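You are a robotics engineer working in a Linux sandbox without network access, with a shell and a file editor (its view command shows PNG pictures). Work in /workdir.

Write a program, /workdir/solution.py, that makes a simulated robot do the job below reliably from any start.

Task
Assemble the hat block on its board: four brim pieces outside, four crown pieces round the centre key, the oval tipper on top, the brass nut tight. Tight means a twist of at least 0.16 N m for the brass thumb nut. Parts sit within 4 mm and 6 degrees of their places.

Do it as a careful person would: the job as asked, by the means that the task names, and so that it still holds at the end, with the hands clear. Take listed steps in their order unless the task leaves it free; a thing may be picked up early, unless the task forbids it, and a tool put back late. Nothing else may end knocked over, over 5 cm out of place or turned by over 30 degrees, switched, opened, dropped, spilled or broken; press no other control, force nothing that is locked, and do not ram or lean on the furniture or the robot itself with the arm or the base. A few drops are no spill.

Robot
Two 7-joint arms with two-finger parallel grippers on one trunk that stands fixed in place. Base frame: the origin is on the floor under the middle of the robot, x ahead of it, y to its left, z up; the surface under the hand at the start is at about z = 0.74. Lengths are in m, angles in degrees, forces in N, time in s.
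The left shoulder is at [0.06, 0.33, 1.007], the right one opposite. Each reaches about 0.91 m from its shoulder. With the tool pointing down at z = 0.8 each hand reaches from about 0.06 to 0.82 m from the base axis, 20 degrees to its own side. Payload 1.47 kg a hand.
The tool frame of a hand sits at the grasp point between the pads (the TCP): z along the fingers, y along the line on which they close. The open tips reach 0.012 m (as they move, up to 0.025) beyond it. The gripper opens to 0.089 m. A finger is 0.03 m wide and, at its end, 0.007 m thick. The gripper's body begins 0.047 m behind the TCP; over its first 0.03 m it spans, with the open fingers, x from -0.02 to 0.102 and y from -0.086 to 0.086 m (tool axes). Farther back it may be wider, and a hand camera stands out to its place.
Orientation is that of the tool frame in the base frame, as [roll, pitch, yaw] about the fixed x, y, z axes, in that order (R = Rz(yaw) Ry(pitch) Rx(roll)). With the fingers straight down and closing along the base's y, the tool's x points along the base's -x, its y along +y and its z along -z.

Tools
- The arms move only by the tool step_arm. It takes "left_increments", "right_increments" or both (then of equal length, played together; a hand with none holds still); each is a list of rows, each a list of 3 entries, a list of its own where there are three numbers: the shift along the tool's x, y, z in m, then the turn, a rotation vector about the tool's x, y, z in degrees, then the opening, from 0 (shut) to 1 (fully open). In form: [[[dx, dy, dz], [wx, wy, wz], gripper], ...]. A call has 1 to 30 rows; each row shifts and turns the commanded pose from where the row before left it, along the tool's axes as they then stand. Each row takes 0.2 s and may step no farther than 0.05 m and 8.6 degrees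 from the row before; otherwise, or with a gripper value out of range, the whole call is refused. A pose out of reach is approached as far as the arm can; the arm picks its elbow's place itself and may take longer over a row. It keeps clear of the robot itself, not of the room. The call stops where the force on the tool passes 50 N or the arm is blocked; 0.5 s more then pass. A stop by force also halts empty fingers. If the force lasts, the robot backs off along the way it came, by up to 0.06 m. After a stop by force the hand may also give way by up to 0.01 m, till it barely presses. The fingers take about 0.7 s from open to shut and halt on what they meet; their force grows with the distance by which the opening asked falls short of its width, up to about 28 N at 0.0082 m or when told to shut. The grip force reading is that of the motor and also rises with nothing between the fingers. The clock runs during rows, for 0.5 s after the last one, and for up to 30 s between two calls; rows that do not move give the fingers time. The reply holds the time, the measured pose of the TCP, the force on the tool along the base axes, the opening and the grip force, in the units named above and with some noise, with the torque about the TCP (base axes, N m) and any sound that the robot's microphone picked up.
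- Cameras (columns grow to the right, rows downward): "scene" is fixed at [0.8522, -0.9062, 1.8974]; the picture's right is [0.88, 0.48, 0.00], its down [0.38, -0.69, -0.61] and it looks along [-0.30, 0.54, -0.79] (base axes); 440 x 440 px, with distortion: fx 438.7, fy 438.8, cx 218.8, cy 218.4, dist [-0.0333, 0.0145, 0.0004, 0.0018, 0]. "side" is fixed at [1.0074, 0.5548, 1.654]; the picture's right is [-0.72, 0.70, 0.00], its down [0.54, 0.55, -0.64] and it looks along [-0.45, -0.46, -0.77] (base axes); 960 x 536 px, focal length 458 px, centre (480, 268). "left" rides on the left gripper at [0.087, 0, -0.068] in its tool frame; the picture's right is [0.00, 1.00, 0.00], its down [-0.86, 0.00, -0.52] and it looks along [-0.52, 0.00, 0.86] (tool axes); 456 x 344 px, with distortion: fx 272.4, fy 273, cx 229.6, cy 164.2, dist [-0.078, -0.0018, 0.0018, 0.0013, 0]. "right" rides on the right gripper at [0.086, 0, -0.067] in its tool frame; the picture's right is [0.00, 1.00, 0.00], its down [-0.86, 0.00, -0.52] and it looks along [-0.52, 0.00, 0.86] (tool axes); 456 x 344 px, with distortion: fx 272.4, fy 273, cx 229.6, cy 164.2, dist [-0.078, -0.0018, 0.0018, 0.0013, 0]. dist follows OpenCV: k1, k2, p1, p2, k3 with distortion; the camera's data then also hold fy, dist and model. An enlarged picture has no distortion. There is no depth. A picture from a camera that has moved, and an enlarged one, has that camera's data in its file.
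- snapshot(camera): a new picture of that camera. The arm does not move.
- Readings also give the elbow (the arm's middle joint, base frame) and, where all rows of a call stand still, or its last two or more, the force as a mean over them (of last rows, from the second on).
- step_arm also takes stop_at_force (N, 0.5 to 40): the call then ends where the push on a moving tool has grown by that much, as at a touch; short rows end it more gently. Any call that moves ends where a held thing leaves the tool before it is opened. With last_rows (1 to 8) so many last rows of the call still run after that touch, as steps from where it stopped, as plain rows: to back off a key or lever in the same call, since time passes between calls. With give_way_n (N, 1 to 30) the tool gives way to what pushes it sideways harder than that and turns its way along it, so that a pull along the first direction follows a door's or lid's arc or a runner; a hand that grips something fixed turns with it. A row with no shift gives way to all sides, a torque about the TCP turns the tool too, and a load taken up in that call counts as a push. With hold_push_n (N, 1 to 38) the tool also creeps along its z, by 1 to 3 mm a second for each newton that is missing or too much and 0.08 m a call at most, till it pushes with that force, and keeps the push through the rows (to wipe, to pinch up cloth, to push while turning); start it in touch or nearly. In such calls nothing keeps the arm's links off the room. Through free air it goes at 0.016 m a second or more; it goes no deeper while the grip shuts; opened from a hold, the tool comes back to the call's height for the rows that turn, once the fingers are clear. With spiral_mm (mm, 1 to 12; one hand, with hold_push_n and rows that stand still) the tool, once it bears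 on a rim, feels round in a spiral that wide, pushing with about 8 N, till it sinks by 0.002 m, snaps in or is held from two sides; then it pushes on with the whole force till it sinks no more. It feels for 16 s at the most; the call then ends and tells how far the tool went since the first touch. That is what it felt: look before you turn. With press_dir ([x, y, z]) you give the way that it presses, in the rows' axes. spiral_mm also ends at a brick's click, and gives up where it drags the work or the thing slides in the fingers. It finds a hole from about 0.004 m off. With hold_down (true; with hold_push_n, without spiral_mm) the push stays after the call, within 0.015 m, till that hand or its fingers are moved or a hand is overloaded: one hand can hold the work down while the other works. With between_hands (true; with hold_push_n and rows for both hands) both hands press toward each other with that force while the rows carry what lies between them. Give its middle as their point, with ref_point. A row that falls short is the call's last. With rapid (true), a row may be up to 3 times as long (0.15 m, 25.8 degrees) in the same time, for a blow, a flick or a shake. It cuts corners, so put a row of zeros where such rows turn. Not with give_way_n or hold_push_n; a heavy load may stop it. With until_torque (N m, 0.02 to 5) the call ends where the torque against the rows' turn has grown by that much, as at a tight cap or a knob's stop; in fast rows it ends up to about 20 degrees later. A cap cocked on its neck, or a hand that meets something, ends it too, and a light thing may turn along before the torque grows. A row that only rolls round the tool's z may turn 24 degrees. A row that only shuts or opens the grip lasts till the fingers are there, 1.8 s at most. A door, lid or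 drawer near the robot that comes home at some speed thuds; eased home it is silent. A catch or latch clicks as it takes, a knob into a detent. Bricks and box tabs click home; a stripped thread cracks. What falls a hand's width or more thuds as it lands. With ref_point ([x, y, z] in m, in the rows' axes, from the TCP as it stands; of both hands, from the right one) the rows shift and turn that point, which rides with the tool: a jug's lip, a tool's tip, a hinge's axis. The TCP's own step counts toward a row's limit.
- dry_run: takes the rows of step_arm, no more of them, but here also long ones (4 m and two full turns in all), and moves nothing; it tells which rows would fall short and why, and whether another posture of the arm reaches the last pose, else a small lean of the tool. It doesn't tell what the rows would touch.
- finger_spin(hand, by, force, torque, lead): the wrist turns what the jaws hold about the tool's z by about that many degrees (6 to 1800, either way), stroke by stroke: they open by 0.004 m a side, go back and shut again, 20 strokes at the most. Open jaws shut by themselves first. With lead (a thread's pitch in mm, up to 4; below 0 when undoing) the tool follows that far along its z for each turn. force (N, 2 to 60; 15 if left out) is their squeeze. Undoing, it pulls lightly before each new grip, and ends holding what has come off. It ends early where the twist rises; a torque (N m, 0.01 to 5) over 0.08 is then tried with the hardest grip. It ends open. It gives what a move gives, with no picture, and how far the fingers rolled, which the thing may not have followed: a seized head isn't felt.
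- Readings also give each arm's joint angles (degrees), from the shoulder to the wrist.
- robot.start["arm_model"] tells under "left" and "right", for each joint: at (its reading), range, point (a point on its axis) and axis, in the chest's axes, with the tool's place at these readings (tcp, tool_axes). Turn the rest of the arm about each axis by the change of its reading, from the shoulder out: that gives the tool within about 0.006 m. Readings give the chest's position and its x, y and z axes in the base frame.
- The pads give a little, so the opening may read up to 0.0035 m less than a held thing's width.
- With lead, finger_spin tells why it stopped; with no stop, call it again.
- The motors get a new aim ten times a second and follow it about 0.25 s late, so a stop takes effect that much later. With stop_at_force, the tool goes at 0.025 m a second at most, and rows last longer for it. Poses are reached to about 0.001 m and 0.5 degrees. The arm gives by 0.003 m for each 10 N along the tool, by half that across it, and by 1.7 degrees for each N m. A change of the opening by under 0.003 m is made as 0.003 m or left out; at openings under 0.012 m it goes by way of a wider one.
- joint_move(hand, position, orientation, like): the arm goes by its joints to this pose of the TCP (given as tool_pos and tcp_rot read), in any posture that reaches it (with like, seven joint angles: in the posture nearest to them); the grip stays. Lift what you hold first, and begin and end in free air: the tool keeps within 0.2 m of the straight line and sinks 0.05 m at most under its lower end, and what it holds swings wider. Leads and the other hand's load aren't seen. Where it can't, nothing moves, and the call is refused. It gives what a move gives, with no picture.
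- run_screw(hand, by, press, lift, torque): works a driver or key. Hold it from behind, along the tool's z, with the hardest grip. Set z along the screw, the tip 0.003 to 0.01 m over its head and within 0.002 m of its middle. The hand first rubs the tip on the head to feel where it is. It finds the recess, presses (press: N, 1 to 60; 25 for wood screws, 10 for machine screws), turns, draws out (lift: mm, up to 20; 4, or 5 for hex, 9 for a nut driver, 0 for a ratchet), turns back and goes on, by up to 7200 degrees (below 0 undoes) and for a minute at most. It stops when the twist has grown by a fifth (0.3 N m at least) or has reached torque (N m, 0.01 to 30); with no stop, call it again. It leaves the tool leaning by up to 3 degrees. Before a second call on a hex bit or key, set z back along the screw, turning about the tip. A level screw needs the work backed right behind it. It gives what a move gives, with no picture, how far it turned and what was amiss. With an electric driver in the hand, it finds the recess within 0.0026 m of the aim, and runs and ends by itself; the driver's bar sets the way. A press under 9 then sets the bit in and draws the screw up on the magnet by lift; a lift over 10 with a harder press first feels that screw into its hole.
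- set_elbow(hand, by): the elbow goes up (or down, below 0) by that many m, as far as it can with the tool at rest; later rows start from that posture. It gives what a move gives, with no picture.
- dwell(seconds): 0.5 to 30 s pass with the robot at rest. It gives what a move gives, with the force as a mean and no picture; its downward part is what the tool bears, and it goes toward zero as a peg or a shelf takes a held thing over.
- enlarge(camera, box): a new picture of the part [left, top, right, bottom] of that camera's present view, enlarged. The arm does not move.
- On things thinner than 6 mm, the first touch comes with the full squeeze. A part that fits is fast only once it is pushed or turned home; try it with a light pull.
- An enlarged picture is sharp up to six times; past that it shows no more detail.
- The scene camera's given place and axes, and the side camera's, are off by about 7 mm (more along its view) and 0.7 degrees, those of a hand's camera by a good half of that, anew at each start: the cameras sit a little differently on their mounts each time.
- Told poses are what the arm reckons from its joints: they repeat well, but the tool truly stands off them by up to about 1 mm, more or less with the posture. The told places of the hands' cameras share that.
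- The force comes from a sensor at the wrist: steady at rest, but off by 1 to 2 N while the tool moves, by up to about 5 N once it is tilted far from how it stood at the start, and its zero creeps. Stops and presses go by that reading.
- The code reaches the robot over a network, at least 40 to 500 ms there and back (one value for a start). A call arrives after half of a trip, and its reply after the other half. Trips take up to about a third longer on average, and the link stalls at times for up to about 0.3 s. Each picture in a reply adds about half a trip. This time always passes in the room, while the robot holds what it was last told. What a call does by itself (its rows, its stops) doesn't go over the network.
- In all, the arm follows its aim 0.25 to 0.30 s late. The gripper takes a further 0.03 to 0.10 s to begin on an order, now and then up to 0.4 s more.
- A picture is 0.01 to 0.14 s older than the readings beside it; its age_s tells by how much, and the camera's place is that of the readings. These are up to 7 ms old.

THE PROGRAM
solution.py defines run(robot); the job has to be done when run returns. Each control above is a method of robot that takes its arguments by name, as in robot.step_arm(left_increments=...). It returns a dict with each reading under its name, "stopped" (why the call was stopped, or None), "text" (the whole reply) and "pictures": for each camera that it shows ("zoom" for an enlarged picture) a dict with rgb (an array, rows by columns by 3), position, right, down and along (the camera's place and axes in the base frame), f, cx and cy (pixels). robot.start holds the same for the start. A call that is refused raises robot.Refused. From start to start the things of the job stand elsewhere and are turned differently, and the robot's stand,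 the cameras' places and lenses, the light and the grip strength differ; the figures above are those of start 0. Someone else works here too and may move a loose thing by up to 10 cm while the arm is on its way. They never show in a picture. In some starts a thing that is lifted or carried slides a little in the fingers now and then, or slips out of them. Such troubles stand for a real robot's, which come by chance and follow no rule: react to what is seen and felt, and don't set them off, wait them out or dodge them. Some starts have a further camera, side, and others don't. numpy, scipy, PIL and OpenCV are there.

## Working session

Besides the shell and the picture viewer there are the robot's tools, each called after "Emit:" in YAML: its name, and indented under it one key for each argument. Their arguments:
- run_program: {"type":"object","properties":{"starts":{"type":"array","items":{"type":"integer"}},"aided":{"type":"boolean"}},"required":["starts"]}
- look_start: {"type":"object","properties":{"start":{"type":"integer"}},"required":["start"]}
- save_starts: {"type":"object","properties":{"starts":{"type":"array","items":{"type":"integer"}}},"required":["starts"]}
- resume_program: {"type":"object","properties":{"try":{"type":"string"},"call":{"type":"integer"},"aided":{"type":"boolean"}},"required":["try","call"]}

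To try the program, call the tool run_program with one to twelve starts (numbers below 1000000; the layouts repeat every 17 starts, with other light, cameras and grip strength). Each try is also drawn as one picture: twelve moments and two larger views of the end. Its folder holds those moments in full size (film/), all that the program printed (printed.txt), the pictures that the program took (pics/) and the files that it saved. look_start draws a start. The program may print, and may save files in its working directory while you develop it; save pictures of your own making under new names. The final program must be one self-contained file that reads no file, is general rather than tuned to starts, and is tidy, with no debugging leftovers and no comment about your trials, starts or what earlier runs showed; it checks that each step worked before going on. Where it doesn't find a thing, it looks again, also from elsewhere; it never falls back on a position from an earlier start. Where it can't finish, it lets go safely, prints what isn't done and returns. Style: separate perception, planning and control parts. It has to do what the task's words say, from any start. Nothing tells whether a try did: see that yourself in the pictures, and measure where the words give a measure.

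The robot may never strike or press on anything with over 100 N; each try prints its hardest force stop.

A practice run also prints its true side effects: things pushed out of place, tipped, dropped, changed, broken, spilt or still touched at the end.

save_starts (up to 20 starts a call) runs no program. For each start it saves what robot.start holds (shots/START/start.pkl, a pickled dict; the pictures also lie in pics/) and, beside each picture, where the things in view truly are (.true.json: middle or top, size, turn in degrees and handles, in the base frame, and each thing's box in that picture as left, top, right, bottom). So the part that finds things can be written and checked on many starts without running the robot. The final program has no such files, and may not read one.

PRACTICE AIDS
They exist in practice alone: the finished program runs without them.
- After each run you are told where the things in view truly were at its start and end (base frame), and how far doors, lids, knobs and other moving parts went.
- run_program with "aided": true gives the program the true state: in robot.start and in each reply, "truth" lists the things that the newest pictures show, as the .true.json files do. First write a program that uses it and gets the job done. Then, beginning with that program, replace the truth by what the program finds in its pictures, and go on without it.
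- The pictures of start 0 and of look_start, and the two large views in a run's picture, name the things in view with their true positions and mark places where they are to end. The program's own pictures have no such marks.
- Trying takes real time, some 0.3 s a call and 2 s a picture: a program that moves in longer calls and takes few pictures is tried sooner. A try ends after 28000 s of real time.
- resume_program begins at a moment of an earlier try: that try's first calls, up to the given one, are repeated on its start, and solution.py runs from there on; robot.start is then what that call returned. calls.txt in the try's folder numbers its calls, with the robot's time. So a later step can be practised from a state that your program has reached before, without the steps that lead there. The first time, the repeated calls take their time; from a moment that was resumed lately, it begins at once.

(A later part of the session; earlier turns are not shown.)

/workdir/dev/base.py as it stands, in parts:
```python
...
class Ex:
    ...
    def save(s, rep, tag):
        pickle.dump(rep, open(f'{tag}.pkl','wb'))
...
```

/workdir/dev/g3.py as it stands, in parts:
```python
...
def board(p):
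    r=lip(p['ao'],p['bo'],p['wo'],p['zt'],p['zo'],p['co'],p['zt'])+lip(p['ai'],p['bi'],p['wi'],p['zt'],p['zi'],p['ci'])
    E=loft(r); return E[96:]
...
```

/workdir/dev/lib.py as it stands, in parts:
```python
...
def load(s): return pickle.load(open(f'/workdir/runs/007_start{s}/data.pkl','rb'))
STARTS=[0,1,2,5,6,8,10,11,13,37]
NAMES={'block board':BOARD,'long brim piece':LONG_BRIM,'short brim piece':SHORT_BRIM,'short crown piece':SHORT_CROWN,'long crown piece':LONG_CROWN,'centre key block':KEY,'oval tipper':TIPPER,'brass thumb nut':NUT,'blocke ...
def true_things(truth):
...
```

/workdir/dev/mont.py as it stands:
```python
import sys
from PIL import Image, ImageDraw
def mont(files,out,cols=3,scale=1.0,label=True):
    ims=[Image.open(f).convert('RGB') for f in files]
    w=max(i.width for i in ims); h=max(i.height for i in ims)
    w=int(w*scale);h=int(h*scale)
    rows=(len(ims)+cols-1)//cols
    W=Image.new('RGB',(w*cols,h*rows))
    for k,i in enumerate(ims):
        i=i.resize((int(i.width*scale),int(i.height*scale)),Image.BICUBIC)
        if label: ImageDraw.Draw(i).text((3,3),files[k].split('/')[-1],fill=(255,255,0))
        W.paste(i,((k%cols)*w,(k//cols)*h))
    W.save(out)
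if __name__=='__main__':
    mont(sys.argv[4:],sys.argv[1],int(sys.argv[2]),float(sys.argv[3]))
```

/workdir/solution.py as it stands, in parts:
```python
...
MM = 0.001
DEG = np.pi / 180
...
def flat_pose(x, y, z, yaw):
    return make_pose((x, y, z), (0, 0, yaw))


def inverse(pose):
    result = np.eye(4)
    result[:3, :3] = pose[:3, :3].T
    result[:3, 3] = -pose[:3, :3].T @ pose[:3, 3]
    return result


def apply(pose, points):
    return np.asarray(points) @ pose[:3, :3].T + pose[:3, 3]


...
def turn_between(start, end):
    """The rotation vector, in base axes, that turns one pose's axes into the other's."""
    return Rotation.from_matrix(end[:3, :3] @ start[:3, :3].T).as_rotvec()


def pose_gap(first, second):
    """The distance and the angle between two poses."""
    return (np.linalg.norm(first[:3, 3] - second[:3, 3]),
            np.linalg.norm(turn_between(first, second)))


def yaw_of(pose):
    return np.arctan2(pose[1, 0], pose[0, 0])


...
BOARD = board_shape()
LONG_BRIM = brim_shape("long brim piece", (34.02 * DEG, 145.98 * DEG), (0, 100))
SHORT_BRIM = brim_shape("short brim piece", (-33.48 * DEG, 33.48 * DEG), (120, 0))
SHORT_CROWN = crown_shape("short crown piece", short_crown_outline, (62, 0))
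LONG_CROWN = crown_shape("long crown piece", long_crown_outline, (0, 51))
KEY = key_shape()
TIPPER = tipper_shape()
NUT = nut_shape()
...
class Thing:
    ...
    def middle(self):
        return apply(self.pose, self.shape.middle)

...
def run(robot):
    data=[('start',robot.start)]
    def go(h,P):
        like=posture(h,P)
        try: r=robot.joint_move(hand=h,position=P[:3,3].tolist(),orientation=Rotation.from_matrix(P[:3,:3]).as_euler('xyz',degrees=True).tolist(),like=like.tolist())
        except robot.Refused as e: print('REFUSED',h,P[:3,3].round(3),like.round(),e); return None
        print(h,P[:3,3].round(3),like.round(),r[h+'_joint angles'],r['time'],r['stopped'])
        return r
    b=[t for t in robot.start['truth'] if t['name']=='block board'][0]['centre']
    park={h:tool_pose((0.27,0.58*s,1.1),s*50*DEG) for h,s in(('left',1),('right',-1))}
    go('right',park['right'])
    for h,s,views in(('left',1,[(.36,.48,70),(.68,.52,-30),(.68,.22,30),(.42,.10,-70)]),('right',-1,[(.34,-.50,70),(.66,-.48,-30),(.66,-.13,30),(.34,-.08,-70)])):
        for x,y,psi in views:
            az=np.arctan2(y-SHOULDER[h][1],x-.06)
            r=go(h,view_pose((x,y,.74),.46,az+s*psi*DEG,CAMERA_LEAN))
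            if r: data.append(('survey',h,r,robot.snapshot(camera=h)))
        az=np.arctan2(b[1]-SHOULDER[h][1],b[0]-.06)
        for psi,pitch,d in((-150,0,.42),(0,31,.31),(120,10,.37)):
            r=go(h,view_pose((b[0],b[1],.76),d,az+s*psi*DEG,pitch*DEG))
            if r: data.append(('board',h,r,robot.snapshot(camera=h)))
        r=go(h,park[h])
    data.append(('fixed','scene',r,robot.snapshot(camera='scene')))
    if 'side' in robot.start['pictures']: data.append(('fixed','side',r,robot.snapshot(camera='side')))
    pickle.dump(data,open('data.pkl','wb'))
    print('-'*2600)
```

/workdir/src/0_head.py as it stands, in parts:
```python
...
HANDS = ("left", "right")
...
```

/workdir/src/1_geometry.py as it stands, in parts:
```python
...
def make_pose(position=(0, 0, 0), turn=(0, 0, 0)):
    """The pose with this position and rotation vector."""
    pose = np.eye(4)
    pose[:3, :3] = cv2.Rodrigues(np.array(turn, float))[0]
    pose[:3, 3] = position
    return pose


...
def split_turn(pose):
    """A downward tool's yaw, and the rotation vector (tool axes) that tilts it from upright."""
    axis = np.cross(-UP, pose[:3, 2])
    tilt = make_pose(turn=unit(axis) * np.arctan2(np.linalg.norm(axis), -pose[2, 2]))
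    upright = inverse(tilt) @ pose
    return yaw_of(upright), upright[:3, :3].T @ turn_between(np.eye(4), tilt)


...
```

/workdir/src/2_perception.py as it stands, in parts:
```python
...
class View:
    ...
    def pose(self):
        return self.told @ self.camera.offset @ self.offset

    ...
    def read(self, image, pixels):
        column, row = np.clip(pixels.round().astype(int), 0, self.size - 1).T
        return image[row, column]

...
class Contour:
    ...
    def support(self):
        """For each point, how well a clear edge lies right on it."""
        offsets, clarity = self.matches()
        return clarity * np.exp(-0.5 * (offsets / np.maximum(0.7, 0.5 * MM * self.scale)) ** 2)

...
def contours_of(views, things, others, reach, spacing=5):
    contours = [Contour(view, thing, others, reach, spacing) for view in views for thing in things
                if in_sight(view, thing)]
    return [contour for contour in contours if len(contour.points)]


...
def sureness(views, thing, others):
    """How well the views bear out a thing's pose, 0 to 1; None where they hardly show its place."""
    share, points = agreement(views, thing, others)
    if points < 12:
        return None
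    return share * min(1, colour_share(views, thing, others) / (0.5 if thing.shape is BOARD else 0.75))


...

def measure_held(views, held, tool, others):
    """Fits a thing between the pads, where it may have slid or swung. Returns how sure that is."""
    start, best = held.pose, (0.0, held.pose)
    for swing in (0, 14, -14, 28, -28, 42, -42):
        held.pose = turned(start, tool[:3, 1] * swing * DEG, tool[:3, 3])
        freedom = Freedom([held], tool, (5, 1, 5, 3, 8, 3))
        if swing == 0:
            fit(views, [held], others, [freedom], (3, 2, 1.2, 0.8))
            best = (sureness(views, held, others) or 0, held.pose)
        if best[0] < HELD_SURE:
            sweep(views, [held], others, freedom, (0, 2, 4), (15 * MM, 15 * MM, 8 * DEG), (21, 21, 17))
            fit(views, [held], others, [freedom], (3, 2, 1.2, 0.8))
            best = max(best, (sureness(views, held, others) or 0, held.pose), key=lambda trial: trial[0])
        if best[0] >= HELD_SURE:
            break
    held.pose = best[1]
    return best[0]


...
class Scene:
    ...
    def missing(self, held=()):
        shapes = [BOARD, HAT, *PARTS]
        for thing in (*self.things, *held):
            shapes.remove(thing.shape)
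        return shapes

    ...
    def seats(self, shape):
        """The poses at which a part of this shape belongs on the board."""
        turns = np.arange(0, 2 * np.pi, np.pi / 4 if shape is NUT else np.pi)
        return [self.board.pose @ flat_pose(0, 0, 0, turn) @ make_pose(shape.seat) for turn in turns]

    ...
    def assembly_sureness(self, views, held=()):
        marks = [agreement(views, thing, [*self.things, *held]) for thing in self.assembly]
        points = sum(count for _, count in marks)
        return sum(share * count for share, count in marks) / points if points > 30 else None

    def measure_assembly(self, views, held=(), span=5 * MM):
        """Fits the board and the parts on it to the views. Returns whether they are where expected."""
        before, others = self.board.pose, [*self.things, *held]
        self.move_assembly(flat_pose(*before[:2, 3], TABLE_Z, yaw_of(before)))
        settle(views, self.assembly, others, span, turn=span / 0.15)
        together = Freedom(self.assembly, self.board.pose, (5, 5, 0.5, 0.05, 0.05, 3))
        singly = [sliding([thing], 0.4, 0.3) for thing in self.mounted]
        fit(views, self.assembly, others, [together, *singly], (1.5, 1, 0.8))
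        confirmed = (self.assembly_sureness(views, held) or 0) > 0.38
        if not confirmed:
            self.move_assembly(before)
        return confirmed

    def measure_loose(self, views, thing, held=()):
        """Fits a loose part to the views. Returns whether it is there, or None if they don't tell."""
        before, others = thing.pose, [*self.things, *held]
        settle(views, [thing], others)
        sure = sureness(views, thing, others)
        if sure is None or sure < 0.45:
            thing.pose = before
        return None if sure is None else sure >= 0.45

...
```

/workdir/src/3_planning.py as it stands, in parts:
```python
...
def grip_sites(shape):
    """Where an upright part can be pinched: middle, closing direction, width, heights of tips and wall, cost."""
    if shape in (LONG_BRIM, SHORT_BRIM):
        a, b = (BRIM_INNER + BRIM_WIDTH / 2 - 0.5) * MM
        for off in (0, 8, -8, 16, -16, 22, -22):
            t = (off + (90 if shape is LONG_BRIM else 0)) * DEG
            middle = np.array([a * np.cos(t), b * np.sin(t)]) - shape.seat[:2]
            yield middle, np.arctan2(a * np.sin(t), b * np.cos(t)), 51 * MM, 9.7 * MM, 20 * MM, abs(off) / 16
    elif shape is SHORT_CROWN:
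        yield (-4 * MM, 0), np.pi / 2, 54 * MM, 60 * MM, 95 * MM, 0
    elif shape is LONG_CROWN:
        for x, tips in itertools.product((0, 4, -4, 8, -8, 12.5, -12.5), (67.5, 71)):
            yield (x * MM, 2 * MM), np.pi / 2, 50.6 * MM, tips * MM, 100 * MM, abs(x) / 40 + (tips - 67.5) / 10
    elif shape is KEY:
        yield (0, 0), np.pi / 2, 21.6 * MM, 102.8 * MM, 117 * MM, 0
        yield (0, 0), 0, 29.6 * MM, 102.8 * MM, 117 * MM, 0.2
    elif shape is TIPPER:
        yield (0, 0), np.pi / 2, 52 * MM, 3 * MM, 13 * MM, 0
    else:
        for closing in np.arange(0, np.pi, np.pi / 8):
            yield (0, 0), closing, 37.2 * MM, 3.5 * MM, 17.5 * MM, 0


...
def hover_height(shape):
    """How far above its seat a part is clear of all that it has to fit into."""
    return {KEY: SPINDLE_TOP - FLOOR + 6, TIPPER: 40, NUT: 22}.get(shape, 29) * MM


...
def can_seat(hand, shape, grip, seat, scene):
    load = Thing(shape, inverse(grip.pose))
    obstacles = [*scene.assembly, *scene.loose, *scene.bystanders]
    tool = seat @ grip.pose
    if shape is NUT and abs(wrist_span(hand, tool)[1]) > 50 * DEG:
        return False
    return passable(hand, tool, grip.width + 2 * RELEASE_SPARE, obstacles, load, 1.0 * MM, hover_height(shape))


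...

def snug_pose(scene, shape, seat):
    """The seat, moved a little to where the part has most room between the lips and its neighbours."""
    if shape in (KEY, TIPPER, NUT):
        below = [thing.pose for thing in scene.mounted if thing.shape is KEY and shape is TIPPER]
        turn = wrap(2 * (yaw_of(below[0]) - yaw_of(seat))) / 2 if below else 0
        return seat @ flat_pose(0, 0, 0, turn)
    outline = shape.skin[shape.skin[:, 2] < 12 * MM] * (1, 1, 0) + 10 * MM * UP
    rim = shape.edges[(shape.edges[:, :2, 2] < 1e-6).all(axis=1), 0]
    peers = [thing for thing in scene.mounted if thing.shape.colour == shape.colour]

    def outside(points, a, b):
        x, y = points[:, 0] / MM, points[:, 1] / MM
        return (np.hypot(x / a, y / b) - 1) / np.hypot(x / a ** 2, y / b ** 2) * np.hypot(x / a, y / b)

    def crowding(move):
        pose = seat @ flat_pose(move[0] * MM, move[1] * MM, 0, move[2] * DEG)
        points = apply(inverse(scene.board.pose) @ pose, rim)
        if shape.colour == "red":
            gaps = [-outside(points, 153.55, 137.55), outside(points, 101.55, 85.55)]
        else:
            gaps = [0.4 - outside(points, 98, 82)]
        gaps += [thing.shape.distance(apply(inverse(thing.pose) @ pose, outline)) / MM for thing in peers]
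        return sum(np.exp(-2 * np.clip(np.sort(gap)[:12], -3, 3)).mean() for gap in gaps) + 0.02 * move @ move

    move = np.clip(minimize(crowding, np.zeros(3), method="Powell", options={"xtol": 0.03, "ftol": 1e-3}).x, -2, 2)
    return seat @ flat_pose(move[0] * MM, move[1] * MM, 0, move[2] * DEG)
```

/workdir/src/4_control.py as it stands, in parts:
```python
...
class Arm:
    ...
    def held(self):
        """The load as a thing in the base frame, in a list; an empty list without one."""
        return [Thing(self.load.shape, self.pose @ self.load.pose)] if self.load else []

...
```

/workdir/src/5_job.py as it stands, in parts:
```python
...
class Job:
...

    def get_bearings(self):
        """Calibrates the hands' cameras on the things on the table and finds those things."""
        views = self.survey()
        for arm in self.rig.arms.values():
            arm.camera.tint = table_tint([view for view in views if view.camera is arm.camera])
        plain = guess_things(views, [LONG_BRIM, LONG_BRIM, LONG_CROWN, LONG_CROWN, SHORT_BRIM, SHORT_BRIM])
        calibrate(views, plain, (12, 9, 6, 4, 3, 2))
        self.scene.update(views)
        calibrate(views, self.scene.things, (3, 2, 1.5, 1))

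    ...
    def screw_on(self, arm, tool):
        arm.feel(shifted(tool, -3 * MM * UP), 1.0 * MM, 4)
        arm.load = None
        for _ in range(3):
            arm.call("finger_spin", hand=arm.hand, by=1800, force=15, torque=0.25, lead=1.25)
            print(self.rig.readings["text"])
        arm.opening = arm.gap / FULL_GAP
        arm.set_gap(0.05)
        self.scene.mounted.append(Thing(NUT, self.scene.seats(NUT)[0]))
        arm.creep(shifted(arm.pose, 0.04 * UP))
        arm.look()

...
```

```bash
cd /workdir && python3 - <<'EOF'
s=open('src/3_planning.py').read()
s=s.replace("itertools.product((0, 4, -4, 8, -8, 12.5, -12.5), (67.5, 71))","itertools.product((0, 7, -7, 8.5, -8.5, 10, -10, 11.5, -11.5), (67.5, 71))")
s=s.replace("load, 1.0 * MM, hover_height(shape))","load, 1.3 * MM, hover_height(shape))")
open('src/3_planning.py','w').write(s)
EOF
cat > dev/debug.py <<'EOF'


# ---- dev wrapper ----
import pickle, time, traceback, os
from PIL import Image
_S = dict(n=0, t=0, truth=[], views=[])
_NAMES={'block board':BOARD,'long brim piece':LONG_BRIM,'short brim piece':SHORT_BRIM,'short crown piece':SHORT_CROWN,'long crown piece':LONG_CROWN,'centre key block':KEY,'oval tipper':TIPPER,'brass thumb nut':NUT}
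_print = print
def log(*a): _print('[%d %.0f]' % (_S['n'], _S['t']), *a, flush=True)
print = lambda *a: log('SAY', *a)
def _six(P): return '(%s|%s)' % (' '.join('%.1f' % v for v in P[:3, 3] * 1e3), ' '.join('%.1f' % v for v in turn_between(np.eye(4), P) / DEG))
def _diff(A, B): return '(%s|%s)' % (' '.join('%.1f' % v for v in (A - B)[:3, 3] * 1e3), ' '.join('%.1f' % v for v in turn_between(B, A) / DEG))
def _overlay(v, things, others, sc=2):
    im = cv2.resize(v.rgb, None, fx=sc, fy=sc, interpolation=cv2.INTER_CUBIC)
    for c in contours_of([v], things, others, 1 * MM):
        for u, s in zip(c.pixels, c.support()):
            cv2.circle(im, tuple(np.round(((u + .5) * sc - .5) * 8).astype(int)), 7, (0, 255, 255) if s > .4 else (255, 0, 0), -1, cv2.LINE_AA, 3)
    return im
def _save(tag, views, things, others):
    if len(views) > 2: return
    Image.fromarray(np.hstack([_overlay(v, things, others) for v in views])).save('o%03d_%s.jpg' % (_S['n'], tag), quality=85)
def _true_rel():
    T = [t for t in _S['truth'] if t['name'] in _NAMES]
    b = [t for t in T if t['name'] == 'block board']
    if not b: return ''
    b = b[0]; B = flat_pose(*b['centre'][:2], .74, b['yaw'] * DEG); out = []
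    for t in T:
        s = _NAMES[t['name']]; c = apply(inverse(B), np.array(t['centre']))
        if s is BOARD or np.hypot(*c[:2]) > .16: continue
        k = min((0, 1), key=lambda k: np.linalg.norm(c * [1 - 2 * k, 1 - 2 * k, 1] - s.seat - s.middle))
        d = (c * [1 - 2 * k, 1 - 2 * k, 1] - s.seat - s.middle) * 1e3
        out.append('%s(%.1f %.1f %.1f|%.0f t%s)' % (''.join(w[0] for w in s.name.split()), *d, (t['yaw'] - b['yaw'] + 90) % 180 - 90, t.get('tilt')))
    return 'TRUE board %s %s ' % (b['centre'][:2], b['yaw']) + ' '.join(out)
class _Robot:
    def __init__(s, r): s.r = r; s.start = r.start; s.Refused = r.Refused
    def __getattr__(s, name):
        f = getattr(s.r, name)
        def g(**k):
            _S['n'] += 1
            rep = f(**k)
            _S['t'] = rep.get('time', _S['t'])
            if rep.get('truth'): _S['truth'] = rep['truth']
            if rep.get('stopped'): log('  stopped', name, rep['stopped'][:150])
            if name == 'finger_spin': log('  spin', k, rep['text'].replace('\n', '; ')[:1200])
            elif 'sound' in rep.get('text', '') or 'heard' in rep.get('text', ''): log('  sound', [l for l in rep['text'].split('\n') if 'sound' in l or 'heard' in l])
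            return rep
        return g
def _wrap(owner, name, after):
    f = owner[name] if isinstance(owner, dict) else getattr(owner, name)
    def g(*a, **k):
        t0 = time.process_time(); r = f(*a, **k); _S['cpu'] = time.process_time() - t0; after(r, *a, **k); return r
    if isinstance(owner, dict): owner[name] = g
    else: setattr(owner, name, g)
def _move(m):
    y, t = split_turn(m.grip.pose); return '%s %s at %s c%.1f p%.0f r%.0f g(%.0f,%.0f) o%.0f %s' % (m.thing.shape.name, m.hand, m.thing.middle[:2].round(3), m.grip.cost, t[1] / DEG, t[0] / DEG, *(m.grip.pose[:2, 3] * 1e3), m.opening * 1e3, 'seat%s' % m.goal[:2, 3].round(2) if m.seating else 'FETCH%s' % m.goal[:2, 3].round(2))
def _plan(r, job, shape): _S['grip'] = r.grip.pose; log('PLAN', _move(r), 'cpu %.1f' % _S['cpu'])
_wrap(Job, 'plan', _plan)
_wrap(Arm, 'feel', lambda r, arm, target, *a, **k: log('  feel', 'TOUCH' if r else '', _diff(arm.pose, target), arm.force, arm.rig.readings[arm.hand + '_joint angles'] if r else ''))
_wrap(Arm, 'set_gap', lambda r, arm, gap: log('  gap %.1f -> %.1f' % (gap * 1e3, arm.gap * 1e3), arm.force))
def _look(r, arm, *a, **k):
    _S['views'].append((_S['n'], arm.hand, arm.pose, arm.gap, arm.load and arm.load.pose, arm.camera.offset, arm.camera.tint, [dict(rgb=v.rgb, told=v.told, focal=v.focal, centre=v.centre, lens=v.lens) for v in r], _S['truth'], [(t.shape.name, t.pose, t in _S['job'].scene.mounted) for t in _S['job'].scene.things], arm.load and arm.load.shape.name))
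_wrap(Arm, 'look', _look)
def _held(r, views, held, tool, others):
    log('  held %.2f' % r, _six(inverse(tool) @ held.pose @ _S['grip']), 'cpu %.1f' % _S['cpu']); _S['held'] = held
    _save('held', views, [held], [held])
_wrap(globals(), 'measure_held', _held)
def _asm(r, sc, views, held=(), **k):
    B = sc.board.pose
    log('  asm', r, '%.2f' % (sc.assembly_sureness(views, held) or 0), (B[:3, 3] * 1e3).round(1), '%.2f' % (yaw_of(B) / DEG), ' '.join(_six(inverse(min(sc.seats(t.shape), key=lambda s: sum(pose_gap(s, t.pose)))) @ t.pose).replace(' 0.0|0.0 0.0', '|').replace('-0.0', '0.0') for t in sc.mounted[-3:]), 'cpu %.1f' % _S['cpu'])
    _save('asm', views, [*sc.assembly, *held], [*sc.things, *held])
_wrap(Scene, 'measure_assembly', _asm)
def _loose(r, sc, views, thing, held=()):
    if len(views) <= 2:
        log('  loose', r, '%.2f' % (sureness(views, thing, sc.things) or 0), (thing.middle * 1e3).round(1), '%.1f' % (yaw_of(thing.pose) / DEG)); _save('loose', views, [thing], sc.things)
_wrap(Scene, 'measure_loose', _loose)
_wrap(Scene, 'update', lambda r, sc, views, *a: log('UPDATE', r, len(views), 'missing', [s.name for s in sc.missing(*a)], 'cpu %.1f' % _S['cpu']))
_wrap(Job, 'seat', lambda r, *a: log(_true_rel()))
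_wrap(Job, 'get_bearings', lambda r, job: log('CAL', *[_six(a.camera.offset) for a in job.rig.arms.values()]))
_wrap(globals(), 'snug_pose', lambda r, sc, shape, seat: log('  snug', _six(inverse(seat) @ r), 'cpu %.1f' % _S['cpu']))
_init = Job.__init__
def _new(self, robot): _S['job'] = self; _init(self, robot)
Job.__init__ = _new
_run = run
def run(robot):
    try: _run(_Robot(robot))
    except Exception: _print(traceback.format_exc())
    finally: pickle.dump(_S['views'], open('views.pkl', 'wb'))
    log('END', _true_rel())
    _print('-' * 2600)
EOF
cat > dev/build.sh <<'EOF'
#!/bin/sh
# build.sh [debug]: concatenates src/ into solution.py
cd /workdir; cat src/*.py > solution.py
[ "$1" = debug ] && cat dev/debug.py >> solution.py
python3 -c "import solution" && rm -rf __pycache__
EOF
chmod +x dev/build.sh; dev/build.sh debug
```

```text
(no output)
```

Emit:
run_program:
  starts: [1]
  aided: true

```text
start 1: the program ran to its end; ended at 125 s after 64 calls; force stops 0; side effects: hat long0 is still touched; picture: runs/008_start1/film.png
truly, at the start (base frame, m): block board middle [0.537, 0.072, 0.817], turned -87.0 degrees; long brim piece middle [0.38, 0.411, 0.751], turned -87.0 degrees; long brim piece middle [0.53, 0.398, 0.751], turned -84.0 degrees; short brim piece middle [0.69, 0.338, 0.751], turned -116.0 degrees; short brim piece middle [0.72, 0.555, 0.751], turned 172.0 degrees; short crown piece middle [0.456, -0.488, 0.79], turned 149.0 degrees; short crown piece middle [0.54, -0.208, 0.79], turned -86.0 degrees; long crown piece middle [0.687, -0.191, 0.79], turned 7.0 degrees; long crown piece middle [0.696, -0.292, 0.79], turned -174.0 degrees; centre key block middle [0.62, -0.445, 0.798], turned 161.0 degrees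; oval tipper middle [0.399, -0.225, 0.75], turned -91.0 degrees; brass thumb nut middle [0.47, -0.293, 0.75], turned 175.0 degrees
truly, at the end (base frame, m): block board middle [0.537, 0.072, 0.817], turned -87.0 degrees; long brim piece middle [0.446, 0.067, 0.931], turned 94.0 degrees; long brim piece middle [0.53, 0.398, 0.751], turned -84.0 degrees; short brim piece middle [0.69, 0.338, 0.751], turned -116.0 degrees; short brim piece middle [0.72, 0.555, 0.751], turned 172.0 degrees; short crown piece middle [0.456, -0.488, 0.79], turned 149.0 degrees; short crown piece middle [0.54, -0.208, 0.79], turned -86.0 degrees; long crown piece middle [0.687, -0.191, 0.79], turned 7.0 degrees; long crown piece middle [0.696, -0.292, 0.79], turned -174.0 degrees; centre key block middle [0.62, -0.445, 0.798], turned 161.0 degrees; oval tipper middle [0.399, -0.225, 0.75], turned -91.0 degrees; brass thumb nut middle [0.47, -0.293, 0.75], turned 175.0 degrees
-------------------------------------------------------------------------------------------------------------------------------------------------------------------------------------------------------------------------------------------------------------------------------------------------------------------------------------------------------------------------------------------------------------------------------------------------------------------------------------------------------------------------------------------------------------------------------------------------------------------------------------------------------------------------------------------------------------------------------------------------------------------------------------------------------------------------------------------------------------------------------------------------------------------------------------------------------------------------------------------------------------------------------------------------------------------------------------------------------------------------------------------------------------------------------------------------------------------------------------------------------------------------------------------------------------------------------------------------------------------------------------------------------------------------------------------------------------------------------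--------------------------------------------------------------------------------------------------------------------------------------------------------------------------------------------------------------------------------------------------------------------------------------------------------------------------------------------------------------------------------------------------------------------------------------------------------------------------------------------------------------------------------------------------------------------------------------------------------------------------------------------------------------------------------------------------------------------------------------------------------------------------------------------------------------------------------------------------------------------------------------------------------------------------------------------------------------------------------------------------------------------------------------------------------------------------------------------------------------------
```

```bash
cd /workdir && cut -c1-260 runs/008_start1/printed.txt | grep -v '^---'; ls runs/008_start1/*.jpg; python3 dev/mont.py m1.png 2 0.8 runs/008_start1/o*.jpg
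```

```text
[44 71] UPDATE True 14 missing [] cpu 8.7
[44 71] CAL (3.8 1.0 2.8|-0.3 0.2 0.0) (2.6 -1.1 10.6|-0.2 -0.0 -0.2)
[44 71] PLAN long brim piece left at [0.383 0.41 ] c0.0 p0 r0 g(0,11) o73 seat[0.44 0.06] cpu 0.3
[48 93]   gap 89.0 -> 88.8 [-0.2  0.2  0. ]
[50 94]   loose True 0.95 [383.  410.6 751.5] -86.9
[51 96]   gap 73.0 -> 72.9 [ 0.   0.2 -0.3]
[54 105]   feel  (0.5 0.5 -0.0|-0.0 0.1 -0.1) [-0.1 -0.1 -0.1] 
[55 105]   loose True 0.90 [382.6 410.6 751.5] -86.9
[56 107]   feel  (0.4 -0.3 -0.9|-0.0 -0.0 -0.1) [ 0.  -0.2  0. ] 
[57 109]   feel  (-0.6 0.7 0.5|0.1 -0.4 -0.1) [-0.1 -0.1  0.2] 
[58 111]   gap 0.0 -> 50.8 [ 0.1  0.3 -0.1]
[64 124]   held 0.93 (-0.4 -0.0 1.0|0.6 -0.1 -0.2) cpu 0.0
Traceback (most recent call last):
  File "solution.py", line 1668, in run
    try: _run(_Robot(robot))
         ~~~~^^^^^^^^^^^^^^^
  File "solution.py", line 1583, in run
    Job(robot).work()
    ~~~~~~~~~~~~~~~^^
  File "solution.py", line 1568, in work
    self.seat(move)
    ~~~~~~~~~^^^^^^
  File "solution.py", line 1634, in g
    t0 = time.process_time(); r = f(*a, **k); _S['cpu'] = time.process_time() - t0; after(r, *a, **k); return r
                                  ~^^^^^^^^^
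  File "solution.py", line 1509, in seat
    goal = self.aim(arm, goal)
  File "solution.py", line 1497, in aim
    held = self.check_load(arm, views)
  File "solution.py", line 1488, in check_load
    if measure_held(views, held, arm.pose, [held]) < 0.3:
       ~~~~~~~~~~~~^^^^^^^^^^^^^^^^^^^^^^^^^^^^^^^
  File "solution.py", line 1634, in g
    t0 = time.process_time(); r = f(*a, **k); _S['cpu'] = time.process_time() - t0; after(r, *a, **k); return r
                                                                                    ~~~~~^^^^^^^^^^^^
  File "solution.py", line 1648, in _held
    _save('held', views, [held], [held])
    ~~~~~^^^^^^^^^^^^^^^^^^^^^^^^^^^^^^^
  File "solution.py", line 1604, in _save
    Image.fromarray(np.hstack([_overlay(v, things, others) for v in views])).save('o%03d_%s.jpg' % (_S['n'], tag), quality=85)
                    ~~~~~~~~~^^^^^^^^^^^^^^^^^^^^^^^^^^^^^^^^^^^^^^^^^^^^^^
ValueError: all the input array dimensions except for the concatenation axis must match exactly, but along dimension 0, the array at index 0 has size 688 and the array at index 1 has size 694

[64 124] END TRUE board [0.537, 0.072] -87.0 lbp(-0.2 -1.3 159.2|1 t0)
runs/008_start1/o050_loose.jpg
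runs/008_start1/o055_loose.jpg
```

View /workdir/m1.png

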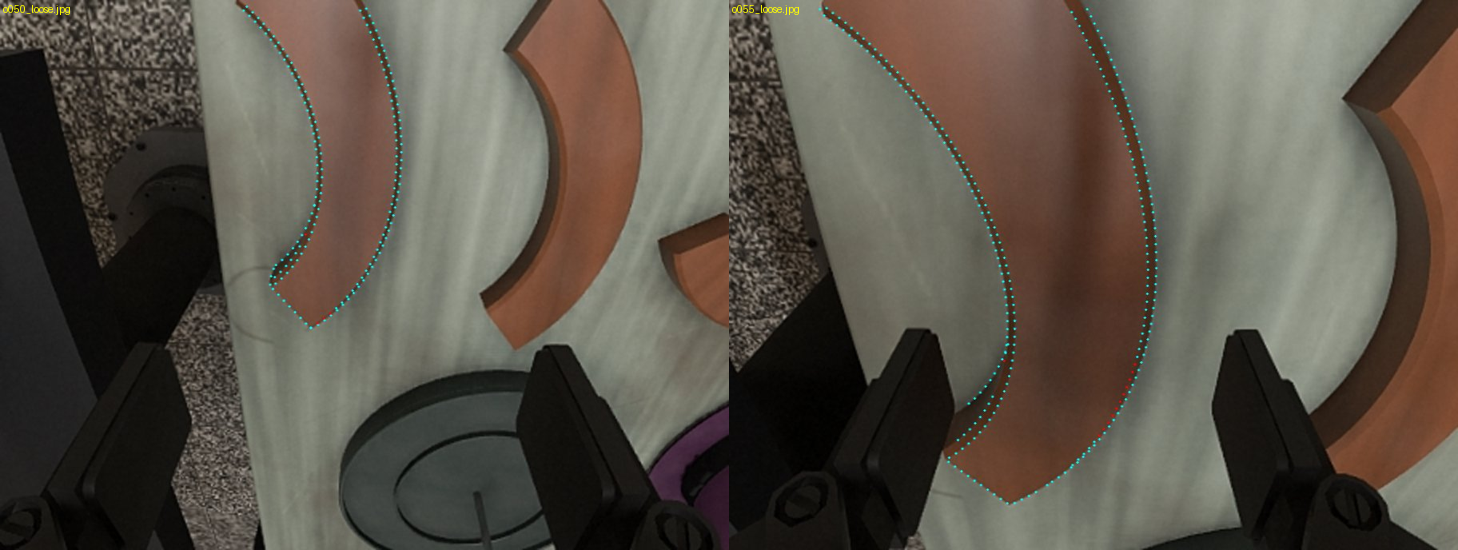

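```bash
cd /workdir && python3 - <<'EOF'
s=open('dev/debug.py').read()
s=s.replace("np.hstack([_overlay(v, things, others) for v in views])","np.hstack([cv2.resize(_overlay(v, things, others), (912, 688)) for v in views])")
s=s.replace("""            if rep.get('truth')""","""            if name in ('step_arm', 'joint_move', 'finger_spin'):
                h = k.get('hand') or [x for x in HANDS if x + '_increments' in k][0]
                M = make_pose(rep[h + '_tool_pos'], Rotation.from_euler('xyz', rep[h + '_tcp_rot'], degrees=True).as_rotvec())
                C = _S.get('cmd' + h, M)
                if name == 'joint_move': C = make_pose(k['position'], Rotation.from_euler('xyz', k['orientation'], degrees=True).as_rotvec())
                elif name == 'step_arm' and not rep['stopped']:
                    for r in k[h + '_increments']: C = C @ make_pose(r[0], np.array(r[1]) * DEG)
                else: C = M
                _S['cmd' + h] = C; _S['e'] = _diff(M, C)
            if rep.get('truth')""")
s=s.replace("_diff(arm.pose, target), arm.force,","_diff(arm.pose, target), 'e', _S['e'], arm.force,")
s=s.replace("arm.gap * 1e3), arm.force))","arm.gap * 1e3), 'e', _S['e'], arm.force))")
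open('dev/debug.py','w').write(s)
EOF
dev/build.sh debug
```

```text
(no output)
```

Emit:
run_program:
  starts: [1]
  aided: true

```text
start 1: the program ran to its end; ended at 348 s after 189 calls; force stops 0; side effects: hat end0 is still touched; picture: runs/009_start1/film.png
truly, at the start (base frame, m): block board middle [0.537, 0.072, 0.817], turned -87.0 degrees; long brim piece middle [0.38, 0.411, 0.751], turned -87.0 degrees; long brim piece middle [0.53, 0.398, 0.751], turned -84.0 degrees; short brim piece middle [0.69, 0.338, 0.751], turned -116.0 degrees; short brim piece middle [0.72, 0.555, 0.751], turned 172.0 degrees; short crown piece middle [0.456, -0.488, 0.79], turned 149.0 degrees; short crown piece middle [0.54, -0.208, 0.79], turned -86.0 degrees; long crown piece middle [0.687, -0.191, 0.79], turned 7.0 degrees; long crown piece middle [0.696, -0.292, 0.79], turned -174.0 degrees; centre key block middle [0.62, -0.445, 0.798], turned 161.0 degrees; oval tipper middle [0.399, -0.225, 0.75], turned -91.0 degrees; brass thumb nut middle [0.47, -0.293, 0.75], turned 175.0 degrees
truly, at the end (base frame, m): block board middle [0.537, 0.072, 0.817], turned -87.0 degrees; long brim piece middle [0.445, 0.065, 0.771], turned 94.0 degrees; long brim piece middle [0.63, 0.079, 0.771], turned -86.0 degrees; short brim piece middle [0.546, -0.047, 0.771], turned -86.0 degrees; short brim piece middle [0.53, 0.192, 0.771], turned 94.0 degrees; short crown piece middle [0.541, 0.008, 0.968], turned -86.0 degrees; short crown piece middle [0.54, -0.208, 0.79], turned -86.0 degrees; long crown piece middle [0.687, -0.191, 0.79], turned 7.0 degrees; long crown piece middle [0.696, -0.292, 0.79], turned -174.0 degrees; centre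 key block middle [0.62, -0.445, 0.798], turned 161.0 degrees; oval tipper middle [0.399, -0.225, 0.75], turned -91.0 degrees; brass thumb nut middle [0.47, -0.293, 0.75], turned 175.0 degrees; blocked hat middle [0.86, 0.1, 0.792], turned -90.0 degrees
----------------------------------------------------------------------------------------------------------------------------------------------------------------------------------------------------------------------------------------------------------------------------------------------------------------------------------------------------------------------------------------------------------------------------------------------------------------------------------------------------------------------------------------------------------------------------------------------------------------------------------------------------------------------------------------------------------------------------------------------------------------------------------------------------------------------------------------------------------------------------------------------------------------------------------------------------------------------------------------------------------------------------------------------------------------------------------------------------------------------------------------------------------------------------------------------------------------------------------------------------------------------------------------------------------------------------------------------------------------------------------------------------------------------------------------------------------------------------------------------------------------------------------------------------------------------------------------------------------------------------------------------------------------------------------------------------------------------------------------------------------------------------------------------------------------------------------------------------------------------------------------------------------------------------------------------------------------------------------------------------------------------------------------------------------------------------------------------------------------------------------------------------------------------------------------------------------------------------------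-----------------------------------------------------------------------------------------------------------------------------------------------------------------------------------------------------------------------------------------------------------------------------------------------------------------------------------------------------------------
```

```bash
cd /workdir && cut -c1-200 runs/009_start1/printed.txt | grep -v '^---' | sed 's/-0\.0/0/g; s/\b0\.0\b/0/g' | (head -42; echo ...; tail -28); ls runs/009_start1/*asm.jpg
```

```text
[44 71] UPDATE True 14 missing [] cpu 7.6
[44 71] CAL (4.0 0.8 2.6|-0.3 0.2 0) (2.7 -1.3 10.4|-0.2 0 -0.2)
[44 71] PLAN long brim piece left at [0.383 0.41 ] c0.0 p0 r0 g(0,11) o73 seat[0.44 0.06] cpu 0.3
[48 91]   gap 89.0 -> 88.8 e (0.2 0.3 0.4|0 0.1 -0.2) [-0.4  0.1 -0.1]
[50 93]   loose True 0.96 [383.1 410.7 751.5] -87.0
[51 94]   gap 73.0 -> 72.9 e (-0.1 0.5 -0.2|0.1 0.1 0) [-0.1 -0.2  0.3]
[54 104]   feel  (-0.2 -0.8 -0.4|-0.5 -0.1 0.2) e (-0.4 -0.2 -0.7|-0.2 0 0.1) [0.  0.1 0.3] 
[55 104]   loose True 0.93 [382.7 410.5 751.5] -87.0
[56 105]   feel  (0.9 -0.3 -0.1|0.1 0 -0.3) e (0.5 -0.6 -0.9|-0.1 0 -0.2) [-0.3  0.   0. ] 
[57 107]   feel  (0.3 0 -0.1|0 0 0.2) e (0.9 -0.6 -1.0|-0.1 0 0) [0. 0. 0.] 
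[58 109]   gap 0 -> 50.8 e (1.1 -0.2 -1.5|-0.1 0 0) [ 0.  -0.1 -0.1]
[64 122]   held 0.89 (-0.3 -0.3 0.6|0.4 -0.2 0.2) cpu 0
[64 122]   asm True 0.65 [537.7  70.9 740. ] 93.13  cpu 0.1
[64 122]   snug (0 0 0|0 0 0) cpu 0
[67 132]   feel  (-0.2 -0.9 -0.6|0.2 -0.2 0.2) e (-0.1 -0.9 -0.9|0.4 -0.3 0.3) [-0.4 -0.2 -1.4] 
[68 132]   held 0.95 (-0.3 -0.2 -0.4|-0.3 0.1 0) cpu 0
[68 132]   asm True 0.81 [537.5  71.3 739.6] 93.58  cpu 0
[68 132]   snug (0 0 0|0 0 0) cpu 0
[69 133]   feel  (-0.1 -0.1 0.4|-0.2 0.5 -0.1) e (-0.1 -1.0 -0.5|0.1 0.2 0.2) [-0.2 -0.1 -1.6] 
[70 134]   feel  (0 0.6 -0.6|-0.2 -0.2 -0.1) e (-0.2 -0.4 -1.1|0 0 0.2) [-0.2 -0.2 -1.5] 
[71 136]   feel  (0.3 0 0.2|-0.1 -0.1 -0.1) e (0.1 -0.4 -0.9|-0.1 -0.1 0.1) [-0.3  0.  -1.7] 
[72 139]   stopped step_arm stopped in row 11 (left hand): the force on the tool changed by as much as was asked; the commanded pose now lies on the row's line, as far along as t
[72 139]   feel TOUCH (0.5 -0.8 2.9|0.3 0 -0.1) e (0 0 0|0 0 0) [-0.2 -0.2 -0.3] [23.2, 14.3, 12.7, 131.9, -6.4, 34.2, -45.6]
[73 139]   held 0.89 (-0.9 -0.6 -0.7|-2.0 1.6 0.4) cpu 0
[74 141]   gap 57.3 -> 57.8 e (0 -0.1 0.1|0 0 0) [-0.3 -0.2 -0.1]
[75 144]   feel  (-0.8 0.7 -0.2|0 -0.1 0) e (-0.8 0.6 -0.1|0 -0.1 0) [-0.5 -0.1 -0.2] 
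[76 144]   asm True 0.86 [538.1  70.9 739.5] 92.80 (-0.2 -0.3 0|0 0 -0.2) cpu 0.1
[76 144] TRUE board [0.537, 0.072] -87.0 lbp(-2.2 -0.2 -0.8|1 t0)
[76 144] PLAN long brim piece left at [0.533 0.397] c0.0 p0 r0 g(0,11) o73 seat[0.64 0.08] cpu 0.1
[80 150]   gap 89.0 -> 88.4 e (0 0 -0.1|-0.1 0.1 -0.1) [-0.4 -0.2 -0.5]
[82 152]   loose True 0.95 [531.8 397.  751.5] -84.2
[83 153]   gap 73.0 -> 72.3 e (0.1 -0.2 0.1|-0.2 0.2 -0.2) [-0.4  0.   0. ]
[86 162]   feel  (-0.2 0.4 -0.3|0.2 -0.1 0.2) e (-0.4 0.8 -0.2|0.4 -0.1 0.1) [-0.2  0.   0. ] 
[87 162]   loose True 0.92 [531.6 394.9 751.5] -85.3
[88 164]   feel  (-0.7 -0.5 -0.1|-0.2 0.3 0.2) e (-1.0 0.4 -0.4|0.2 0.2 0.3) [-0.4  0.2  0. ] 
[89 166]   feel  (0.3 -0.2 0.3|-0.2 -0.2 -0.3) e (-0.8 0.3 -0.1|0 0 0) [-0.5  0.2  0.2] 
[90 168]   gap 0 -> 50.8 e (-1.1 0.3 -0.1|0 0 0) [-0.8  0.1  0.2]
[95 177]   held 0.94 (-0.6 -0.4 0.8|-0.1 -0.2 0) cpu 0
[95 177]   asm True 0.71 [538.5  71.5 740. ] 94.00 (-0.5 -0.4 0|0 0 -0.4) cpu 0.1
[95 177]   snug (0 0 0|0 0 0) cpu 0
[98 187]   feel  (0.1 -0.6 -0.4|0 0 -0.2) e (0.1 0 -2.1|0 0.1 -0.4) [-0.2  0.  -1.5] 
[99 187]   held 0.96 (-3.5 -0.4 0.5|-0.1 -0.2 -1.0) cpu 0
...
(-1.2 0.6 0.3|0 0.1 0.1) [-0.1  0.1  0.2]
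[169 313]   feel  (0.1 -0.2 -0.4|0 0 0) e (-1.0 0.3 -0.1|0 0.1 0.1) [-0.4  0.2  0.2] 
[170 313]   asm True 0.65 [538.6  71.2 740.7] 93.63 (-1.1 0.2| 0.3) (0.5 0.9 0|0 0 0.3) (1.3 -0.2 0|0 0 0.5) cpu 0.1
[170 313] TRUE board [0.537, 0.072] -87.0 lbp(-2.2 -0.2 -0.8|1 t0) lbp(-2.1 0.8 -0.8|1 t0) sbp(0.8 2.8 -0.8|1 t0) sbp(1.7 0.7 -0.8|1 t0)
[170 313] PLAN short crown piece right at [ 0.457 -0.488] c0.0 p0 r0 g(-4,-0) o76 seat[0.54 0.01] cpu 0.1
[175 322]   gap 89.0 -> 88.8 e (-0.1 0 -0.5|0 -0.2 0.1) [ 0.  -0.2  0.2]
[177 323]   loose True 0.90 [ 456.8 -488.8  790. ] 149.1
[178 325]   gap 76.0 -> 75.9 e (-0.1 -0.3 0.1|-0.2 0.1 -0.2) [0.1 0.3 0.2]
[180 330]   feel  (0.2 0.5 1.0|-0.1 -0.1 0) e (-0.2 0.3 0.5|-0.3 -0.1 -0.3) [-0.1  0.   0.5] 
[181 330]   loose True 0.92 [ 456.7 -488.6  790. ] 149.0
[182 332]   feel  (0 0 -0.1|0.4 0 0.1) e (-0.2 0.3 0.4|0.2 -0.1 -0.2) [-0.2 -0.1  0.2] 
[183 335]   feel  (-0.3 0.1 -0.3|-0.2 0.3 0.1) e (-0.4 0.5 0.1|0 0.2 -0.2) [ 0.   0.2 -0.1] 
[184 336]   gap 0 -> 54.1 e (-0.2 0.6 0.4|0 0.2 -0.2) [0.2 0.  0. ]
[189 347]   held 0.93 (-0.4 0.9 -1.2|0 0.1 0) cpu 0
[189 347]   asm False 0.07 [538.6  71.2 740.7] 96.54 (-0.4 0.1 0|0 0 0.3) (0.2 0.7 0|0 0 0.3) (0.5 -0.1 0|0 0 0.5) cpu 0.2
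[189 347] SAY Trouble with the short crown piece: the board is not where it was.
[189 347] END TRUE board [0.537, 0.072] -87.0 lbp(-2.2 -0.2 -0.8|1 t0) lbp(-2.1 0.8 -0.8|1 t0) sbp(0.8 2.8 -0.8|1 t0) sbp(1.7 0.7 -0.8|1 t0) scp(0.4 0.6 157.7|1 t0)
runs/009_start1/o064_asm.jpg
runs/009_start1/o068_asm.jpg
runs/009_start1/o076_asm.jpg
runs/009_start1/o095_asm.jpg
runs/009_start1/o099_asm.jpg
runs/009_start1/o107_asm.jpg
runs/009_start1/o126_asm.jpg
runs/009_start1/o130_asm.jpg
runs/009_start1/o138_asm.jpg
runs/009_start1/o158_asm.jpg
runs/009_start1/o162_asm.jpg
runs/009_start1/o170_asm.jpg
runs/009_start1/o189_asm.jpg
```

```bash
cd /workdir && cut -c1-200 runs/009_start1/printed.txt | grep -v '^---' | sed 's/-0\.0/0/g; s/\b0\.0\b/0/g' | sed -n '43,104p' | grep -vE 'gap|feel  '; cd runs/009_start1; python3 ../../dev/mont.py ../../m1.png 2 0.8 o068_asm.jpg o099_asm.jpg o130_asm.jpg o162_asm.jpg
```

```text
[99 187]   asm True 0.72 [538.6  71.4 739.6] 94.08 (-0.5 -0.4 0|0 0 -0.4) cpu 0
[99 187]   snug (0 0 0|0 0 0) cpu 0
[103 194]   stopped step_arm stopped in row 11 (left hand): the force on the tool changed by as much as was asked; the commanded pose now lies on the row's line, as far along as t
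[103 194]   feel TOUCH (-0.2 0.6 2.9|-0.1 0.3 0) e (0 0 0|0 0 0) [-0.8  0.2 -0.3] [20.8, 44.7, 3.3, 81.4, -2.5, 54.0, -62.3]
[104 194]   held 0.96 (-3.2 -0.4 0.7|0 0 -1.0) cpu 0
[107 199]   asm True 0.87 [538.1  71.6 739.3] 93.83 (-0.7 -0.3 0|0 0 -0.3) (0 0.4 0|0 0 0.1) cpu 0.1
[107 199] TRUE board [0.537, 0.072] -87.0 lbp(-2.2 -0.2 -0.8|1 t0) lbp(-2.1 0.8 -0.8|1 t0)
[107 199] PLAN short brim piece left at [0.693 0.337] c0.0 p0 r0 g(7,-0) o73 seat[ 0.55 05] cpu 0.1
[113 208]   loose True 0.91 [691.4 337.4 751.5] -116.2
[118 219]   loose True 0.88 [691.7 337.4 751.5] -115.8
[126 234]   held 0.93 (0.1 1.1 -0.1|0 0.2 0.3) cpu 0
[126 234]   asm True 0.83 [538.4  69.8 739.4] 93.70 (-0.9 -0.4 0|0 0 -0.6) (-0.3 0.5| 0.4) cpu 0.1
[126 234]   snug (0.2 0.6 0|0 0 0.4) cpu 0.1
[130 244]   held 0.92 (0 0.8 0|-0.1 0.2 0.2) cpu 0
[130 244]   asm True 0.88 [538.   70.3 739. ] 93.66 (-0.9 -0.5 0|0 0 -0.6) (-0.5 0.5| 0.4) cpu 0.1
[130 244]   snug (0.1 0.7 0|0 0 0.4) cpu 0.1
[134 252]   stopped step_arm stopped in row 11 (left hand): the force on the tool changed by as much as was asked; the commanded pose now lies on the row's line, as far along as t
[134 252]   feel TOUCH (0.2 0 3.3|-0.2 -0.1 -0.2) e (0 0 0|0 0 0) [ 0.1 -0.3 -0.2] [35.4, 40.7, 3.7, 88.5, -2.9, 50.8, 44.1]
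[135 252]   held 0.89 (0 1.4 -0.1|0.2 0.2 0.2) cpu 0
[138 256]   asm True 0.82 [538.3  70.2 739.2] 93.54 (-0.6 -0.6 0|0 0 -0.5) (-0.7 0.4| 0.5) (0.6 0.8 0|0 0 0.3) cpu 0.1
[138 256] TRUE board [0.537, 0.072] -87.0 lbp(-2.2 -0.2 -0.8|1 t0) lbp(-2.1 0.8 -0.8|1 t0) sbp(0.8 2.8 -0.8|1 t0)
[138 256] PLAN short brim piece left at [0.724 0.553] c0.0 p0 r0 g(7,0) o73 seat[0.53 0.19] cpu 0
[144 264]   loose True 0.92 [723.  553.3 751.5] 172.6
[149 275]   loose True 0.88 [722.8 553.7 751.5] 172.3
[158 291]   held 0.96 (0 0.5 -0.1|-0.4 0 -0.3) cpu 0
[158 291]   asm True 0.85 [538.2  70.5 740.4] 93.53 (-0.5 -0.4 0|0 0 -0.2) (-0.6 0.5| 0.6) (0.5 0.9 0|0 0 0.3) cpu 0.1
[158 291]   snug (0.5 0.1 0|0 0 0.1) cpu 0.1
[162 301]   held 0.94 (0 0.2 0.3|-0.5 0.2 -0.3) cpu 0
[162 301]   asm True 0.92 [538.3  71.  740.1] 93.51 (-0.5 -0.5 0|0 0 -0.2) (-0.7 0.4| 0.6) (0.5 0.9 0|0 0 0.3) cpu 0.1
[162 301]   snug (0.8 0.2 0|0 0 0.2) cpu 0.1
[167 309]   held 0.81 (-0.1 0.2 0.2|-0.7 0 -0.2) cpu 0
```

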